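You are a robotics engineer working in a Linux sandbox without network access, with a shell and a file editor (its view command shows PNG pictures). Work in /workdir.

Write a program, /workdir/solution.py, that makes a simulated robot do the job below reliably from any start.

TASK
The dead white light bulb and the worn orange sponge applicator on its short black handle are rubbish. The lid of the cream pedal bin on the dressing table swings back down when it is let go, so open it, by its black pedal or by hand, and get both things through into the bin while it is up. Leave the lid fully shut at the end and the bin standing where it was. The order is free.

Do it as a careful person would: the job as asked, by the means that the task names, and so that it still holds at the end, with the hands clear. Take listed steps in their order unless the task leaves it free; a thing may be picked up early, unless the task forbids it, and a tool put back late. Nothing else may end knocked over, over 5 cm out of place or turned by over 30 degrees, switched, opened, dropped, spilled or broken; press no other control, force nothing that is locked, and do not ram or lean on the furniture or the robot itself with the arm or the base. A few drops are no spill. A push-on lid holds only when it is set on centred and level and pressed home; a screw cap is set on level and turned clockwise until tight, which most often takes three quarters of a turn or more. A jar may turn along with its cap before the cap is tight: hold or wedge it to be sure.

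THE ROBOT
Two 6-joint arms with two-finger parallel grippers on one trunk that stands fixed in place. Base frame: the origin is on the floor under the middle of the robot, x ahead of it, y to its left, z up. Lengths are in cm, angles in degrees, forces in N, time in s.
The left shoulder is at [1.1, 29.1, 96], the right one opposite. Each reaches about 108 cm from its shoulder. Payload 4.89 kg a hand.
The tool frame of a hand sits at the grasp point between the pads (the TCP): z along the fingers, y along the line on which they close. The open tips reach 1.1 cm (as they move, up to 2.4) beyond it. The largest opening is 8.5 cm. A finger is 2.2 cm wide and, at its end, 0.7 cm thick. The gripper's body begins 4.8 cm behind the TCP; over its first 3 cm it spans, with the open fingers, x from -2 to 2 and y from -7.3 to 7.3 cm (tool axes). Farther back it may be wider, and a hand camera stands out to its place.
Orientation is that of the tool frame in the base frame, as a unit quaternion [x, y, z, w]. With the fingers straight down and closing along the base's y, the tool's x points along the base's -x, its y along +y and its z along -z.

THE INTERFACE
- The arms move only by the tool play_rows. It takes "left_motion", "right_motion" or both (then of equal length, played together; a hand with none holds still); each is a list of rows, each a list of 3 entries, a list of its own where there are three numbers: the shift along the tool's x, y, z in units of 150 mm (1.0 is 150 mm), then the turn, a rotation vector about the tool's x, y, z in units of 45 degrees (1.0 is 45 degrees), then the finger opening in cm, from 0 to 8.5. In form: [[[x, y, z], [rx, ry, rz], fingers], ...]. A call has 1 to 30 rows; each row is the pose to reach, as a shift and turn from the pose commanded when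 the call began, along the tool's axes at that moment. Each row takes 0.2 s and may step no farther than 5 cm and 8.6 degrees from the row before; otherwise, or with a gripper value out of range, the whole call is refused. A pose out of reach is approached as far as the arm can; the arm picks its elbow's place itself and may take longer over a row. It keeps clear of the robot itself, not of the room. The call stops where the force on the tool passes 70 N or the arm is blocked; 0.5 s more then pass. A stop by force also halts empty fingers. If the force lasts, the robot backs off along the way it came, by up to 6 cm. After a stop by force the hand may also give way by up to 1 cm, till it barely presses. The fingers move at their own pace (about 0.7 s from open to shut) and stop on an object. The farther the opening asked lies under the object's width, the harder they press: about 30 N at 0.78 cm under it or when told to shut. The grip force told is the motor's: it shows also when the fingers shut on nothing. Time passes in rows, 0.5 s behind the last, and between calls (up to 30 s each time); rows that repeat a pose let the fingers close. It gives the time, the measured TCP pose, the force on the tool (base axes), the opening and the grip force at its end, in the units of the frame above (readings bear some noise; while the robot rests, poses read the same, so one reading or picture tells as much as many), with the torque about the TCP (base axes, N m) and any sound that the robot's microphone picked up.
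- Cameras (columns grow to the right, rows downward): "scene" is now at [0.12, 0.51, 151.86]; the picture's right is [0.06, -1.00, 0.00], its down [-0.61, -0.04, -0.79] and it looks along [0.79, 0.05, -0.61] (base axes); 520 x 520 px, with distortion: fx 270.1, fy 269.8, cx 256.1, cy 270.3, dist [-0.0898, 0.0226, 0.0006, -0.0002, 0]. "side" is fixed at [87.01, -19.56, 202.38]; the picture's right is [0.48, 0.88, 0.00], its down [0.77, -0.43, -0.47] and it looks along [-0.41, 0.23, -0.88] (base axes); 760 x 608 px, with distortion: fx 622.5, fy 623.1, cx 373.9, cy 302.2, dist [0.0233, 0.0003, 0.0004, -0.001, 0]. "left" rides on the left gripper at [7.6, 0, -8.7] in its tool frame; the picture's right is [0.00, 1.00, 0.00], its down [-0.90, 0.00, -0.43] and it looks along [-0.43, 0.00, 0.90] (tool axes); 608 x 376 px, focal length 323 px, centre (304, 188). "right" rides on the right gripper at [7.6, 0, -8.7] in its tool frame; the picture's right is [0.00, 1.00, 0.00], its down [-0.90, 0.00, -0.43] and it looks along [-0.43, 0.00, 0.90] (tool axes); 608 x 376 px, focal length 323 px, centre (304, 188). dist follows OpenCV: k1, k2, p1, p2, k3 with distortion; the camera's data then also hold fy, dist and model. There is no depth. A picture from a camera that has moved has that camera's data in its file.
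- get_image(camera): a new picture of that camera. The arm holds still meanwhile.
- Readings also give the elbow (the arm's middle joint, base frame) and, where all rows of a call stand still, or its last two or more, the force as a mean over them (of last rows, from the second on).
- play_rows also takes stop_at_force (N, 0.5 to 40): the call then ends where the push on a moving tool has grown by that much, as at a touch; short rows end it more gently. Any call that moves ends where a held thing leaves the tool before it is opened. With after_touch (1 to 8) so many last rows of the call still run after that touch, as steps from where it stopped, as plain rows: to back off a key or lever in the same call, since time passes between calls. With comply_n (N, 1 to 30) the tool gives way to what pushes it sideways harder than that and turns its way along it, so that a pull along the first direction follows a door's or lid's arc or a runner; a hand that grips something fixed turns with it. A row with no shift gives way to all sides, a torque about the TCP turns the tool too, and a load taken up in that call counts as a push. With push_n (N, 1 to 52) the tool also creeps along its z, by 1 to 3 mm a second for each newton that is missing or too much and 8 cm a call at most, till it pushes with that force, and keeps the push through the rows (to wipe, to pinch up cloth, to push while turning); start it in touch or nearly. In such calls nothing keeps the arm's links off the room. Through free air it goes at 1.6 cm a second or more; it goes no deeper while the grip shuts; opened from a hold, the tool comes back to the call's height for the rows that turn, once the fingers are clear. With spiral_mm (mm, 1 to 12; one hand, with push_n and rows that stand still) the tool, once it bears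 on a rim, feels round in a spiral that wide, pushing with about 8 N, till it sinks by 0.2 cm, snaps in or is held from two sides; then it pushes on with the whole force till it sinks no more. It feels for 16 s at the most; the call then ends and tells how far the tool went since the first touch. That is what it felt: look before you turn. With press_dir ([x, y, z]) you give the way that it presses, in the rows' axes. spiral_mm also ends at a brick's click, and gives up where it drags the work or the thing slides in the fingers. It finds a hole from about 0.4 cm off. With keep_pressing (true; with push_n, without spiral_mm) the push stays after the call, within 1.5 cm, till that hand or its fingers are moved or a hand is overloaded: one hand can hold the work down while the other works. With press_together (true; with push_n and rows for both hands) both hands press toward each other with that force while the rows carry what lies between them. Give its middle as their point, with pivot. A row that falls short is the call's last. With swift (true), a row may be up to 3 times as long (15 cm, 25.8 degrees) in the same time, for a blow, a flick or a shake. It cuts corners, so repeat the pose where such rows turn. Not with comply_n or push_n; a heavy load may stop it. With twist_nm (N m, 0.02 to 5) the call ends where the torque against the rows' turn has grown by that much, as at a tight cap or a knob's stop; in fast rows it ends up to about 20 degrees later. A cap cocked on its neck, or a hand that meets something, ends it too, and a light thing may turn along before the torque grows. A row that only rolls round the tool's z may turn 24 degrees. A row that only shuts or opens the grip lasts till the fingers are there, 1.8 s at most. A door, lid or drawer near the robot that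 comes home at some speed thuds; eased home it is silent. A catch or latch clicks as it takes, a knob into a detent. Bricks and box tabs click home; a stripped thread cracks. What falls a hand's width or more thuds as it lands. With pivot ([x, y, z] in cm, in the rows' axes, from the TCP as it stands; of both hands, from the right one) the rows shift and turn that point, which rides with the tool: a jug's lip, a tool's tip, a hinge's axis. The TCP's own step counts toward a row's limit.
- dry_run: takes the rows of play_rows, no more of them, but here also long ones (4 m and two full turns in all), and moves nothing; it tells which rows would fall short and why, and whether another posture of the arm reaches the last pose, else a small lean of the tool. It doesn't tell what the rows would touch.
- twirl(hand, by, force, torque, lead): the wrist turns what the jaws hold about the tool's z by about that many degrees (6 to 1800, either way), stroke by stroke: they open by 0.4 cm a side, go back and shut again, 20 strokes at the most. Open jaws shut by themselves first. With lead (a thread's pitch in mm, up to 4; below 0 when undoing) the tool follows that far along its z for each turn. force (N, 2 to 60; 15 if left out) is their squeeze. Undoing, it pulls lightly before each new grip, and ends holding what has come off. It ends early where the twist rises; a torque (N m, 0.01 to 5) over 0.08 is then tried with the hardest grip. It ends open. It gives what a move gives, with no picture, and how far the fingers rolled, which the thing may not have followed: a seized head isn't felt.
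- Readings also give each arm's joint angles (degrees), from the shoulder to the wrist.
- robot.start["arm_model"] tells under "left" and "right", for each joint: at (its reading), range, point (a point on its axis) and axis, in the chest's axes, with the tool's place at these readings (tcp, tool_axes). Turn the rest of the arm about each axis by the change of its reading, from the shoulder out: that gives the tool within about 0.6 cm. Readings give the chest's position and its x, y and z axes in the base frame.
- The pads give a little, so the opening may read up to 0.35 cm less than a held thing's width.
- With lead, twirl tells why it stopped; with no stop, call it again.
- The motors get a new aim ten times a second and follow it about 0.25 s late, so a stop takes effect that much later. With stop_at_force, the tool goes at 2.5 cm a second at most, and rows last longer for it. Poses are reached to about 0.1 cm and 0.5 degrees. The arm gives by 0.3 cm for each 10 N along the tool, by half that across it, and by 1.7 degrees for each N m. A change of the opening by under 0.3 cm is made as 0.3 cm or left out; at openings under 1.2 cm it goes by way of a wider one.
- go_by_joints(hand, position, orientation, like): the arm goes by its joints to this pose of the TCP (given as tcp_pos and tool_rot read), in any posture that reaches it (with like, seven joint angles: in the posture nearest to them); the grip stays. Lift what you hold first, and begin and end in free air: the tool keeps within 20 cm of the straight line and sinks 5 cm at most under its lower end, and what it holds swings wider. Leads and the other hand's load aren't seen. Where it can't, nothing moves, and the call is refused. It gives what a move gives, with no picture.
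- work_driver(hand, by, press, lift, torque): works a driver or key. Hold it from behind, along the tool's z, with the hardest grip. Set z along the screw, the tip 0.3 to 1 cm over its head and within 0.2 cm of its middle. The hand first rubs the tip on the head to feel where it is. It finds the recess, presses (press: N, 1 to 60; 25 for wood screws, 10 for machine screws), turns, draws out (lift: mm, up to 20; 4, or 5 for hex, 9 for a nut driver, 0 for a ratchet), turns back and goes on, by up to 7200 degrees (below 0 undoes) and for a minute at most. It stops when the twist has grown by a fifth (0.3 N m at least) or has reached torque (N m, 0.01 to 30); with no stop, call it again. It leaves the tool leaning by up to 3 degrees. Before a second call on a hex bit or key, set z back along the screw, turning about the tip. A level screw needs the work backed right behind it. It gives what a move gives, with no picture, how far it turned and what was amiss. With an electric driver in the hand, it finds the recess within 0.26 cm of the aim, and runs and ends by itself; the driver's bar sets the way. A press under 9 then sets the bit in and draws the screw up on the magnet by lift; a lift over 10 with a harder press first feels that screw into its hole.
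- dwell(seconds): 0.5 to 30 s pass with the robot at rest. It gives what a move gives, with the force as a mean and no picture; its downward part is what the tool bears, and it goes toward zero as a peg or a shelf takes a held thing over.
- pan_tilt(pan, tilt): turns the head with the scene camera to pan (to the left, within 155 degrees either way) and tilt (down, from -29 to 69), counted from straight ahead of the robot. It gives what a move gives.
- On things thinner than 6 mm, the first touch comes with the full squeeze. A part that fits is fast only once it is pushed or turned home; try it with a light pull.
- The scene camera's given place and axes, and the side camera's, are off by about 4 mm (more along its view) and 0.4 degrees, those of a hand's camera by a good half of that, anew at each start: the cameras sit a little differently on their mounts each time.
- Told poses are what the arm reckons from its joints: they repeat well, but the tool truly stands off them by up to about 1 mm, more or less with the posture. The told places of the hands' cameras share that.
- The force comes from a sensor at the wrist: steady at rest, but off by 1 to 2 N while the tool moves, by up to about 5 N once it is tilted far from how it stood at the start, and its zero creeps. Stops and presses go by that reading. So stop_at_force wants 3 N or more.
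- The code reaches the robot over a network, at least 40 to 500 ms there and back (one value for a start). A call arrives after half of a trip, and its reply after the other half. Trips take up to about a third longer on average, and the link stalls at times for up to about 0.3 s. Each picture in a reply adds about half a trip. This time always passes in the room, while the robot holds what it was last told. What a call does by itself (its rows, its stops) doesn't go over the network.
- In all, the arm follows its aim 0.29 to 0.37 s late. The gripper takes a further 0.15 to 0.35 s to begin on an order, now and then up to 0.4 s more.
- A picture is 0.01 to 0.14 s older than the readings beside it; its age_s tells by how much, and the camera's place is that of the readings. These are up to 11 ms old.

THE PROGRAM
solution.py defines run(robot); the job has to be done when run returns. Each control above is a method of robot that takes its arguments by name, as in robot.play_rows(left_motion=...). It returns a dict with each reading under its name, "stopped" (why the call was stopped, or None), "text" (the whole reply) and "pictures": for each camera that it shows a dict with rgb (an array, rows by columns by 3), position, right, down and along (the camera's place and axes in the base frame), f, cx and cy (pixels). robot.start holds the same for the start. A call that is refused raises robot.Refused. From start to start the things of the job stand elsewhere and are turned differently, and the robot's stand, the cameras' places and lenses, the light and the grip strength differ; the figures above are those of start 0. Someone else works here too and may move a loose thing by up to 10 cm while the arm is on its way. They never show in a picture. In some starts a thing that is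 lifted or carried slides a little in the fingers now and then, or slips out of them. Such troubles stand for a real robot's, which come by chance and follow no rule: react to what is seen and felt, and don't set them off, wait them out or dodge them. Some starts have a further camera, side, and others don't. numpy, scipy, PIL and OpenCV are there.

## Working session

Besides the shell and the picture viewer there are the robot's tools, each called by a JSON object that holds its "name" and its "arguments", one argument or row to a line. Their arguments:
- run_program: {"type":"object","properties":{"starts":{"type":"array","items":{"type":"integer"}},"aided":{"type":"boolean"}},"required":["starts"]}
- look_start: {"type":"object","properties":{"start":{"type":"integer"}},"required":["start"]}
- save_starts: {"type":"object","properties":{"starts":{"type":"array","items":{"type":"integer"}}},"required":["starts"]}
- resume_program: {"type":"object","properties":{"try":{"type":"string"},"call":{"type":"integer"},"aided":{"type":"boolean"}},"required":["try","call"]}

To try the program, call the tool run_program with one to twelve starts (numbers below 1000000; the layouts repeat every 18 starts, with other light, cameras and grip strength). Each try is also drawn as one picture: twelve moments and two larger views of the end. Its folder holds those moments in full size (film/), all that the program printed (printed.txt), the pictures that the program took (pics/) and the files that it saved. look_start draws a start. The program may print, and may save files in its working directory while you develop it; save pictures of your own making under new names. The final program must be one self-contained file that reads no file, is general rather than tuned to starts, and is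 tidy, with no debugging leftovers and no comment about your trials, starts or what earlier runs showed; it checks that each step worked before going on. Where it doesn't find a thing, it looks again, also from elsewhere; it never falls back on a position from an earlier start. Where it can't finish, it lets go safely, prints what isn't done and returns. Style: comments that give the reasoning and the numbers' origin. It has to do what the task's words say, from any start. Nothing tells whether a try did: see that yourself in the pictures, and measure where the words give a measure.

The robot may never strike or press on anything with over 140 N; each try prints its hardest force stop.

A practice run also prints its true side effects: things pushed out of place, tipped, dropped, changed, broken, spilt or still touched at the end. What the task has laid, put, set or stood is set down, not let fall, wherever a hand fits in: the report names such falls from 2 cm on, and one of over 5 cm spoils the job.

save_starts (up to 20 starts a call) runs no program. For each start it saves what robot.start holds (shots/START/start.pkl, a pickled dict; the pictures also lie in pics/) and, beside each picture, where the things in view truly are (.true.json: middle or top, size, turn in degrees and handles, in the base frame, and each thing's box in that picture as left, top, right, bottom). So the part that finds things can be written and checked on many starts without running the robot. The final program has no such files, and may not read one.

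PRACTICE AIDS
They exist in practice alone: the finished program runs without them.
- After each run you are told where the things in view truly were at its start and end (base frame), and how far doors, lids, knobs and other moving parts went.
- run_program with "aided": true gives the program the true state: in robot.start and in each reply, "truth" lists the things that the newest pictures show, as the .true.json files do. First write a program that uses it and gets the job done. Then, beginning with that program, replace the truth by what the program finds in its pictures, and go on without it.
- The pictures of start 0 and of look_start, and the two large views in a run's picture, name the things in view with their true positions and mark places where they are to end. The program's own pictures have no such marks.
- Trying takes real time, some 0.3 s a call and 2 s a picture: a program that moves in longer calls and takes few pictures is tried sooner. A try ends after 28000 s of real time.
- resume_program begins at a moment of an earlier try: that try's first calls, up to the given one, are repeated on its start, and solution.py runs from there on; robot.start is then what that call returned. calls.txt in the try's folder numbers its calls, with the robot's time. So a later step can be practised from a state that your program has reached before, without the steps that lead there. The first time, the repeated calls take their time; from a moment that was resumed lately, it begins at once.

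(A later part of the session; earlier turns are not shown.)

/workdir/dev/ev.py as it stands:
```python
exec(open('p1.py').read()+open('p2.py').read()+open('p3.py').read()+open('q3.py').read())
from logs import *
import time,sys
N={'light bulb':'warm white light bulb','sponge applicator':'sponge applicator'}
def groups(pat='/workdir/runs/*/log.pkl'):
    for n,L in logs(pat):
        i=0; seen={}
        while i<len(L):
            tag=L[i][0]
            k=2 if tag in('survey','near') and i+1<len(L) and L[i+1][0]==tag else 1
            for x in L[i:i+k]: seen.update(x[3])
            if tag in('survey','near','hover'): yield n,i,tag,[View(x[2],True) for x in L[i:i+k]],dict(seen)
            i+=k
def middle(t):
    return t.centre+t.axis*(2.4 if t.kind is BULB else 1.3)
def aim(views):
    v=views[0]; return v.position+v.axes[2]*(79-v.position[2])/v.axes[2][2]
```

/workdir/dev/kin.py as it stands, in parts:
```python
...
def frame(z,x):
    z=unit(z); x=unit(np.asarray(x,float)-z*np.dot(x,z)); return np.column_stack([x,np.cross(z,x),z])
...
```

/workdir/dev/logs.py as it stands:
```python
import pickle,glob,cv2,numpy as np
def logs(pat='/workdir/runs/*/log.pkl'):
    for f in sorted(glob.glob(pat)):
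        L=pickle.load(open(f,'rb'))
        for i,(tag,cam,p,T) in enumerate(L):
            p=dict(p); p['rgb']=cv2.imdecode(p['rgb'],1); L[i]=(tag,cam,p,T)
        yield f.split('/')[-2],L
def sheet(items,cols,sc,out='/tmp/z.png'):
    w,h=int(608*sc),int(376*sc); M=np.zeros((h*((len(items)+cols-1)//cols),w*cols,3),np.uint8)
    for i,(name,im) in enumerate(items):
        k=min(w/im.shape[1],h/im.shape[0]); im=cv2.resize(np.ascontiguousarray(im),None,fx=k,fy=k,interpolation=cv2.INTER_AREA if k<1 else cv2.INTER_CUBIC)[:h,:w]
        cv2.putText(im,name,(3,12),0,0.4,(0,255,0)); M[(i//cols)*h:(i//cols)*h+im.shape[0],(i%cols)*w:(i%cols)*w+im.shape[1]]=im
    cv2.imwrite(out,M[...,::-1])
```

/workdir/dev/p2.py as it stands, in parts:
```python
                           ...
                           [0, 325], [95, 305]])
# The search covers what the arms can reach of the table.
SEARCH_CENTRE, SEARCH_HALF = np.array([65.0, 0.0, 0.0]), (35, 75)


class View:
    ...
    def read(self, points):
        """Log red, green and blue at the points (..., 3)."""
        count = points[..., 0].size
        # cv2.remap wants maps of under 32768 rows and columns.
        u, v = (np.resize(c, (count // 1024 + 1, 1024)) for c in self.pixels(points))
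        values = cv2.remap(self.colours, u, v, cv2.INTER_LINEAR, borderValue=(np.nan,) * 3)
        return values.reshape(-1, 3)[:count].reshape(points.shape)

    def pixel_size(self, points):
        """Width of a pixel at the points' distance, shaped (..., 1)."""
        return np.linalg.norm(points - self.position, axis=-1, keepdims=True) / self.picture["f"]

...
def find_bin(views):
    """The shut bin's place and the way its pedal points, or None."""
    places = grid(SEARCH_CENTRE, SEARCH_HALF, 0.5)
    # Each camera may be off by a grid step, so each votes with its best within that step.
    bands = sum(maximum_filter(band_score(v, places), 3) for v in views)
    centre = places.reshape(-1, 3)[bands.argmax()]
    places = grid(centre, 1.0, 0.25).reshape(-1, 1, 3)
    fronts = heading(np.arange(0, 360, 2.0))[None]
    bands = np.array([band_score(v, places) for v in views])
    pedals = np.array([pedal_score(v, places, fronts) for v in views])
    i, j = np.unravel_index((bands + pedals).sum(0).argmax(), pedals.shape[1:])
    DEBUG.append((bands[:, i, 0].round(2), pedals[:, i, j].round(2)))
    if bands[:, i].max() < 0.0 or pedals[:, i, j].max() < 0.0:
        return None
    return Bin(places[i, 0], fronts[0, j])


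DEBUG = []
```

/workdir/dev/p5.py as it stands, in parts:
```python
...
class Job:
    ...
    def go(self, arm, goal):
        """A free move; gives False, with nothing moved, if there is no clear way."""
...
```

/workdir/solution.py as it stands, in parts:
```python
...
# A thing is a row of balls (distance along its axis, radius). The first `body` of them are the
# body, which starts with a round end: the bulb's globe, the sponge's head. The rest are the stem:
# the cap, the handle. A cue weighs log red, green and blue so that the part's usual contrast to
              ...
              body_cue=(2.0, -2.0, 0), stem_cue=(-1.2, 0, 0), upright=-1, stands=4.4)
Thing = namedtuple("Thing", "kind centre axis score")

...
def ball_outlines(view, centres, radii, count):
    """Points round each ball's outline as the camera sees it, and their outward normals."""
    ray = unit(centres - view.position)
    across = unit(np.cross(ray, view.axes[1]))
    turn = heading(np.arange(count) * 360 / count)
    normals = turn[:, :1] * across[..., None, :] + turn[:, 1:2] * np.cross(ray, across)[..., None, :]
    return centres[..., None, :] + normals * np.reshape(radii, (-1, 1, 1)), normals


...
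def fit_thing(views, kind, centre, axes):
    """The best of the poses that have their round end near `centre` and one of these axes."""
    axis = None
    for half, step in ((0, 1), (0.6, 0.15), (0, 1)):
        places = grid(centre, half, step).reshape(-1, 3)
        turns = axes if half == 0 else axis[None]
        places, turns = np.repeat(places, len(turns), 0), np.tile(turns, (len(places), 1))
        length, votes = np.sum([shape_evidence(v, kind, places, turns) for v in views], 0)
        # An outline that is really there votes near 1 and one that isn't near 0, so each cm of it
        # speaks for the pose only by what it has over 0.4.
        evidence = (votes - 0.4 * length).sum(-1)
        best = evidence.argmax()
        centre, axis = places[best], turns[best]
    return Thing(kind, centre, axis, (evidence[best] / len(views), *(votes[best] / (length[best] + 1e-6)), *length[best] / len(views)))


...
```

View /tmp/z.png

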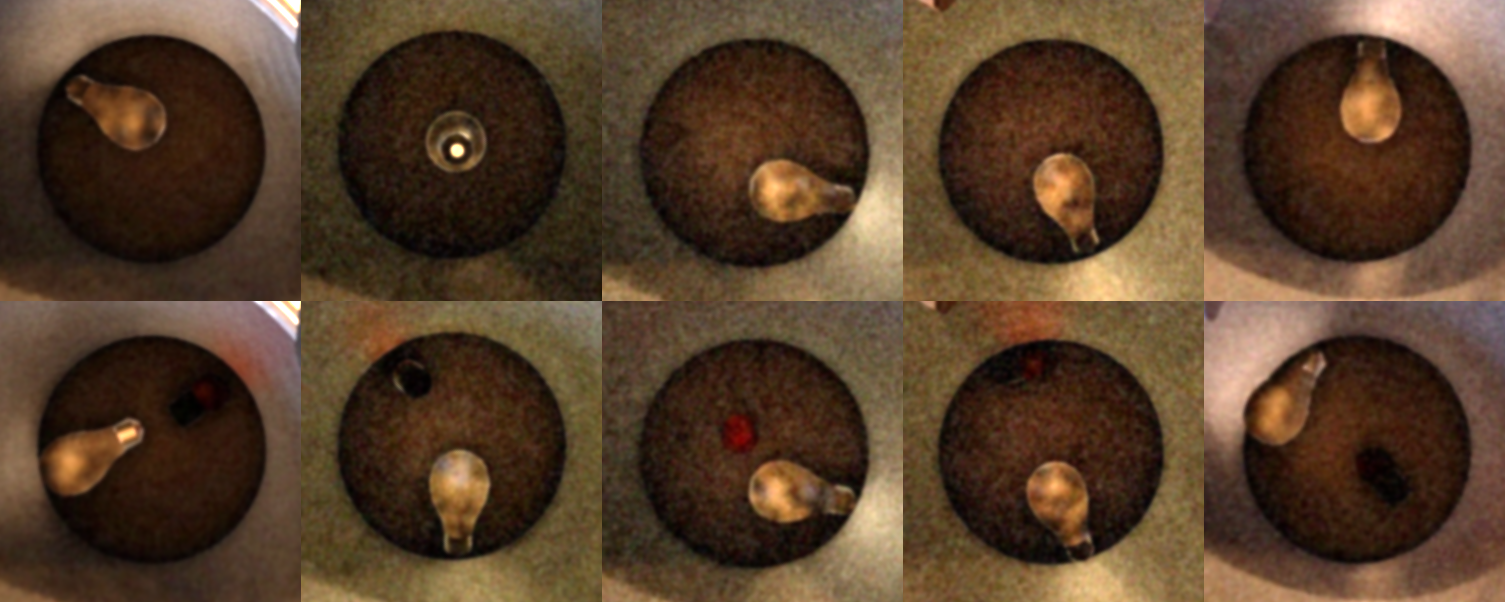

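```bash
cd /workdir/dev; mkdir -p old; cp p?.py q3.py old/
cat > p1.py <<'E'
"""Put the dead light bulb and the sponge applicator into the pedal bin.

One hand holds the pedal down. The other picks each thing up, takes it to the bin's mouth and lets
go. Then the pedal is eased up so that the lid settles shut.

Everything is found by laying its known shape over the pictures and scoring the contrast across
its outline, which hardly depends on light or colour cast. Every free move is first checked with
a ball model of the arms. Lengths are in cm, angles in degrees, all in the base frame.
"""
import heapq
from collections import namedtuple
from functools import partial
from itertools import islice

import cv2
import numpy as np
from scipy.ndimage import maximum_filter
from scipy.spatial.distance import cdist
from scipy.spatial.transform import Rotation

UP = np.array([0.0, 0.0, 1.0])

# Sizes of the table and the bin, measured in calibrated pictures and by touch.
TABLE = 76.0                            # height of the table's top
BIN_RADIUS = 12.6                       # over the dark band at the rim
MOUTH_RADIUS = 11.4                     # inside the liner
FOOT_TOP = TABLE + 2.7                  # upper edge of the dark band at the foot
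BAND = TABLE + 34.55                    # middle of the rim's band, which is 0.9 high
RIM = TABLE + 35.0                      # top of the rim, and the height of the hinge and the tab
LID_DOME = 3.0                          # how far the lid bulges
LID_OPEN = 68.0                         # how far the pedal lifts the lid
TAB = (12.7, 14.7, 3.7)                 # inner radius, outer radius, half width
PEDAL = (12.9, 17.9, 4.7)
PEDAL_TOP = TABLE + 4.3
PEDAL_TRAVEL = 3.0

# The pedal and the lid's tab lie towards `front`, the hinge opposite. `centre` has z = 0.
Bin = namedtuple("Bin", "centre front")


class GiveUp(Exception):
    """A step can't be done; the text says which."""


class Slipped(Exception):
    """The held thing has left the fingers."""


def unit(v):
    v = np.asarray(v, float)
    return v / np.maximum(np.linalg.norm(v, axis=-1, keepdims=True), 1e-9)


def heading(degrees):
    """Level unit vectors at these angles from the base's x."""
    a = np.radians(degrees)
    return np.stack([np.cos(a), np.sin(a), np.zeros_like(a)], -1)


def bearing(v):
    return np.degrees(np.arctan2(v[..., 1], v[..., 0]))


def level(v):
    return v * [1, 1, 0]


def apart(a, b):
    """Level distance."""
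    return np.linalg.norm(level(a - b), axis=-1)


def grid(centre, half, step):
    """Level grid of points round `centre`; `half` is one half width, or two for x and y."""
    x, y = (np.arange(-h, h + step / 2, step) for h in np.broadcast_to(half, 2))
    return centre + np.stack(np.meshgrid(x, y, [0.0], indexing="ij"), -1)[:, :, 0]


def combinations(*values):
    """All combinations of the values, as one flat array for each."""
    return [v.ravel() for v in np.meshgrid(*values, indexing="ij")]


E
python3 - <<'E'
s=open('old/p2.py').read()
s=s.replace('''# The search covers what the arms can reach of the table.
SEARCH_CENTRE, SEARCH_HALF = np.array([65.0, 0.0, 0.0]), (35, 75)
''','''# The part of the table's plane that a downward hand reaches: its middle and its half widths.
WORKSPACE, WORKSPACE_HALF = np.array([60.0, 0.0, TABLE]), (27, 75)
''')
s=s.replace("places = grid(SEARCH_CENTRE, SEARCH_HALF, 0.5)","places = grid(level(WORKSPACE), WORKSPACE_HALF, 0.5)")
s=s.replace('''    DEBUG.append((bands[:, i, 0].round(2), pedals[:, i, j].round(2)))
    if bands[:, i].max() < 0.0 or pedals[:, i, j].max() < 0.0:
        return None
    return Bin(places[i, 0], fronts[0, j])


DEBUG = []
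''','''    print('#bin',bands[:, i, 0].round(2), pedals[:, i, j].round(2))
    # In a clear view the bin scores 0.5 and more on both counts, other places under 0.3.
    if min(bands[:, i].max(), pedals[:, i, j].max()) < 0.38:
        return None
    return Bin(places[i, 0], fronts[0, j])


def mouth_is_dark(view, bin_):
    """Whether the view goes into the black liner rather than onto the cream lid. It is read on
    the pedal's side of the mouth, over which the open lid doesn't lean."""
    mouth = view.read(grid(bin_.centre + 4 * bin_.front + RIM * UP, 4, 1))[..., 0]
    print('#mouth', np.nanmedian(mouth) - np.nanmedian(view.colours[..., 0]))
    # Under half the brightness of the picture as a whole; the lid is brighter than that whole.
    return np.nanmedian(mouth) < np.nanmedian(view.colours[..., 0]) - np.log(2)


''')
open('p2.py','w').write(s)
E
cat > p3.py <<'E'
def colour_edge(weights, view, points, normals):
    """Votes for a known change of colour across an outline. The weights on log red, green and
    blue bring the usual change from outside to inside to 1 or more."""
    gap = normals * (0.15 + 1.2 * view.pixel_size(points))
    return np.tanh((view.read(points - gap) - view.read(points + gap)) @ weights)


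def any_edge(view, points, normals):
    """Votes for a change of any colour whose direction fits the outline: in the shade the white
    bulb takes on the cloth's colour, now a little lighter and now a little darker."""
    gap = 0.1 + 0.7 * view.pixel_size(points)
    across, along = gap * normals, 1.5 * gap * np.cross(unit(points - view.position), normals)
    a, b, c, d = (view.read(points + i * across + j * along) for i in (-1, 1) for j in (-1, 1))
    step = (((a + b - c - d) / 2) ** 2).sum(-1)
    skew = (((a - b + c - d) / 3) ** 2).sum(-1)
    # The factor 4 gives no vote to an edge 27 degrees askew, the floor of -0.3 lets edges of random
    # direction cancel out, and 0.04 is about twice the grain.
    return np.maximum((step - 4 * skew) / (step + 4 * skew + 0.04 ** 2), -0.3)


# A thing is a row of balls (distance along its axis, radius), fitted to its outline in close
# pictures. The first ball is its round end: the bulb's globe, the sponge's head. `end_vote` judges
# the outline of that ball and `stem_vote` the rest. When the thing stands, `upright` is the z of
# its axis and `stands` the height of the round end's centre over the table. `sure` lies midway
# between its score in close views and the score of other things on the table.
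Kind = namedtuple("Kind", "name balls end_vote stem_vote upright stands sure")
BULB = Kind("light bulb",
            np.array([[0, 2.9], [1.0, 2.65], [2.0, 2.3], [2.9, 1.92], [3.8, 1.62], [4.7, 1.45],
                      [5.6, 1.35], [6.4, 1.35]]),
            any_edge, any_edge, upright=1, stands=2.85, sure=0.45)
SPONGE = Kind("sponge applicator", np.array([[0, 1.78], [1.9, 1.45], [3.1, 1.45]]),
              partial(colour_edge, (2, -2, 0)),         # redder than the cloth
              partial(colour_edge, (-1.2, 0, 0)),       # darker than the cloth
              upright=-1, stands=4.4, sure=0.68)
Thing = namedtuple("Thing", "kind centre axis score")


def ball_outlines(view, centres, radii, count):
    """Points round each ball's outline as the camera sees it, and their outward normals."""
    ray = unit(centres - view.position)[..., None, :]
    across = unit(np.cross(ray, view.axes[1]))
    turn = heading(np.arange(count) * 360 / count)
    normals = turn[:, :1] * across + turn[:, 1:2] * np.cross(ray, across)
    return centres[..., None, :] + normals * np.reshape(radii, (-1, 1, 1)), normals


def round_end_score(view, kind, centres):
    outlines = ball_outlines(view, centres, kind.balls[0, 1], 16)
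    return np.nan_to_num(kind.end_vote(view, *outlines)).mean(-1)


def outline_score(view, kind, centres, axes):
    """Mean vote along the whole outline, for poses (n, 3) of a thing. Hidden parts vote 0."""
    along, radii = kind.balls.T
    balls = centres[..., None, :] + along[:, None] * axes[..., None, :]
    points, normals = ball_outlines(view, balls, radii, 36)
    # A point is on the outline if its line of sight misses all the other balls.
    rays, to_balls = unit(points - view.position), (balls - view.position)[:, None]
    miss = (to_balls ** 2).sum(-1)[:, None] - (rays @ np.swapaxes(to_balls, -1, -2)) ** 2
    outer = ((miss > radii ** 2) | np.eye(len(radii), dtype=bool)[:, None]).all(-1)
    is_end = (along == 0)[:, None]
    votes = np.zeros(outer.shape)
    for judge, part in ((kind.end_vote, outer & is_end), (kind.stem_vote, outer & ~is_end)):
        votes[part] = np.nan_to_num(judge(view, points[part], normals[part]))
    return (votes.sum(-1) @ radii) / (outer.sum(-1) @ radii)


def fit_thing(views, kind, centre, axes):
    """The best of the poses that have their round end near `centre` and one of these axes."""
    def scores(centres, axes):
        return np.array([outline_score(v, kind, centres, axes) for v in views])

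    axis = axes[scores(centre[None], axes).sum(0).argmax()]
    places = grid(centre, 0.6, 0.2).reshape(-1, 3)
    centre = places[scores(places, axis[None]).sum(0).argmax()]
    axis = axes[scores(centre[None], axes).sum(0).argmax()]
    # The camera's mount is off by up to 0.3, so each view may place the thing a little differently.
    places = grid(centre, 0.3, 0.1).reshape(-1, 3)
    by_view = scores(places, axis[None])
    best = np.maximum(by_view.max(1), 0.01)
    centre = np.average(places[by_view.argmax(1)], 0, best)
    # Both round ends are plain inside, their shading varying by under 0.2; clutter is not.
    inside = (v.read(ball_outlines(v, centre, kind.balls[0, 1] / 2, 16)[0])[..., 0] for v in views)
    busy = np.mean([np.nan_to_num(values.std()) for values in inside])
    return Thing(kind, centre, axis, best.mean() - max(busy - 0.2, 0))


def find_things(views, kind, around, half, bin_):
    """Poses that the thing may have on the table near `around`, standing or lying; best first."""
    first, last = kind.balls[0], kind.balls[-1]
    # Lying, it rests on its round end and on the end of its thinner stem.
    slope = (last[1] - first[1]) / last[0]
    lying = heading(np.arange(0, 360, 5)) * np.sqrt(1 - slope ** 2) + slope * UP
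    found = []
    for height, axes in ((kind.stands, kind.upright * UP[None]), (first[1], lying)):
        centres = grid(level(around) + (TABLE + height) * UP, half, 0.4)
        scores = sum(maximum_filter(round_end_score(v, kind, centres), 2) for v in views)
        peaks = ((scores == maximum_filter(scores, 9)) & (apart(centres, bin_.centre) > BIN_RADIUS)
                 & (np.abs(centres - WORKSPACE)[..., :2] < WORKSPACE_HALF).all(-1))
        best = np.argsort(-scores[peaks])[:16]
        found += [fit_thing(views, kind, centre, axes) for centre in centres[peaks][best]]
    found.sort(key=lambda thing: -thing.score)
    return [thing for i, thing in enumerate(found)
            if all(apart(thing.centre, better.centre) > 2 for better in found[:i])]


def thing_balls(thing):
    """Rows of x, y, z and radius."""
    along, radii = thing.kind.balls.T
    return np.column_stack([thing.centre + along[:, None] * thing.axis, radii])


E
sed -i "1s/.*/exec(open('p1.py').read()+open('p2.py').read()+open('p3.py').read())/" ev.py
cat > te.py <<'E'
exec(open('ev.py').read())
G=list(groups(sys.argv[2] if len(sys.argv)>2 else '/workdir/runs/*/log.pkl')); k={'b':BULB,'s':SPONGE}[sys.argv[1]]
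def run(tag):
    gs=[];bs=[]; t0=time.time()
    for n,i,tg,views,T in G:
        if tg!=tag: continue
        B=Bin(level(np.array(T['pedal bin']['centre'])),None)
        C=find_things(views,k,aim(views),(28,40) if tag=='survey' else 22,B); tr=T[N[k.name]]; q=np.array(tr['centre'][:2])
        good=[c for c in C if np.linalg.norm(middle(c)[:2]-q)<5]; bad=[c for c in C if np.linalg.norm(middle(c)[:2]-q)>=5]
        if q[1]<0 and (tag=='survey' or np.linalg.norm(aim(views)[:2]-q)<(4 if tag=='near' else 7)): gs.append((good[0].score if good else -9,n,i,tr['tilt'],(middle(good[0])[:2]-q).round(1) if good else np.zeros(2)))
        if bad: bs.append((bad[0].score,n,i,bad[0].centre[:2].round()))
    print(k.name,tag,'median',np.median([g[0] for g in gs]).round(2),'errs',np.sort([np.linalg.norm(g[4]) for g in gs])[-4:].round(1),round(time.time()-t0))
    for g in sorted(gs,key=lambda b:b[0])[:4]: print('   good',np.round(g[0],2),*g[1:])
    for g in sorted(bs,key=lambda b:b[0])[::-1][:3]: print('   bad',np.round(g[0],2),*g[1:])
run('survey'); run('near'); run('hover')
E
export OMP_NUM_THREADS=1; (python3 te.py b > /tmp/o1 &  python3 te.py s > /tmp/o2; wait); cat /tmp/o1 /tmp/o2
```

```text
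light bulb survey median 0.65 errs [0.5 0.6 0.6 0.7] 52
   good 0.51 006_start10 7 0 [-0.2 -0. ]
   good 0.52 007_start14 0 0 [-0.2  0.2]
   good 0.53 007_start4 8 104 [0.5 0.3]
   good 0.54 006_start5 2 0 [-0.5 -0.1]
   bad 0.4 007_start4 0 [ 76. -40.]
   bad 0.38 006_start3 2 [ 71. -45.]
   bad 0.38 007_start7 8 [ 42. -28.]
light bulb near median 0.71 errs [0.4 0.5 0.6 0.6] 49
   good 0.57 007_start4 10 104 [0.5 0.2]
   good 0.59 007_start13 10 104 [ 0.3 -0.1]
   good 0.64 007_start6 2 0 [-0.  0.]
   good 0.65 007_start12 12 104 [0.5 0.4]
   bad 0.39 007_start8 10 [ 81. -44.]
   bad 0.38 007_start8 2 [ 82. -45.]
   bad 0.35 007_start4 5 [ 76. -40.]
light bulb hover median 0.74 errs [0.5 0.5 0.6 1. ] 15
   good 0.33 007_start4 4 67 [ 0.4 -0.4]
   good 0.58 007_start6 15 104 [ 0.2 -0.2]
   good 0.58 007_start12 14 104 [0.5 0.2]
   good 0.63 007_start12 17 104 [0.4 0.9]
   bad 0.48 007_start4 12 [ 75. -41.]
   bad 0.45 007_start7 4 [ 70. -51.]
   bad 0.43 007_start14 15 [ 76. -45.]
sponge applicator survey median 0.89 errs [0.6 0.6 0.6 0.6] 22
   good 0.57 007_start13 8 0 [-0.5 -0.2]
   good 0.67 007_start8 0 0 [-0.6 -0.2]
   good 0.69 006_start1 2 0 [-0.5 -0.1]
   good 0.7 007_start13 0 0 [-0.4 -0.3]
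   bad 0.44 006_start3 2 [ 83. -66.]
   bad 0.37 006_start2 8 [ 72. -44.]
   bad 0.36 006_start2 2 [ 72. -44.]
sponge applicator near median 0.89 errs [0.4 0.4 0.4 0.5] 24
   good 0.85 007_start12 15 86 [0.5 0. ]
   good 0.88 007_start7 13 0 [-0.3 -0.2]
   good 0.88 007_start12 5 0 [0.2 0.2]
   good 0.89 007_start13 13 0 [-0.2 -0.1]
   bad 0.39 006_start5 10 [ 40. -15.]
   bad 0.37 007_start7 13 [ 33. -24.]
   bad 0.37 007_start11 13 [40. -8.]
sponge applicator hover median 0.86 errs [0.4 0.4 0.5 0.5] 13
   good 0.81 007_start7 15 0 [-0.3 -0.1]
   good 0.82 007_start12 17 86 [0.2 0.5]
   good 0.83 007_start14 15 0 [-0.2  0.4]
   good 0.84 007_start12 7 0 [0.3 0.2]
   bad 0.36 006_start10 6 [45. -1.]
   bad 0.36 007_start14 4 [ 40. -10.]
   bad 0.36 006_start5 6 [ 77. -41.]
```

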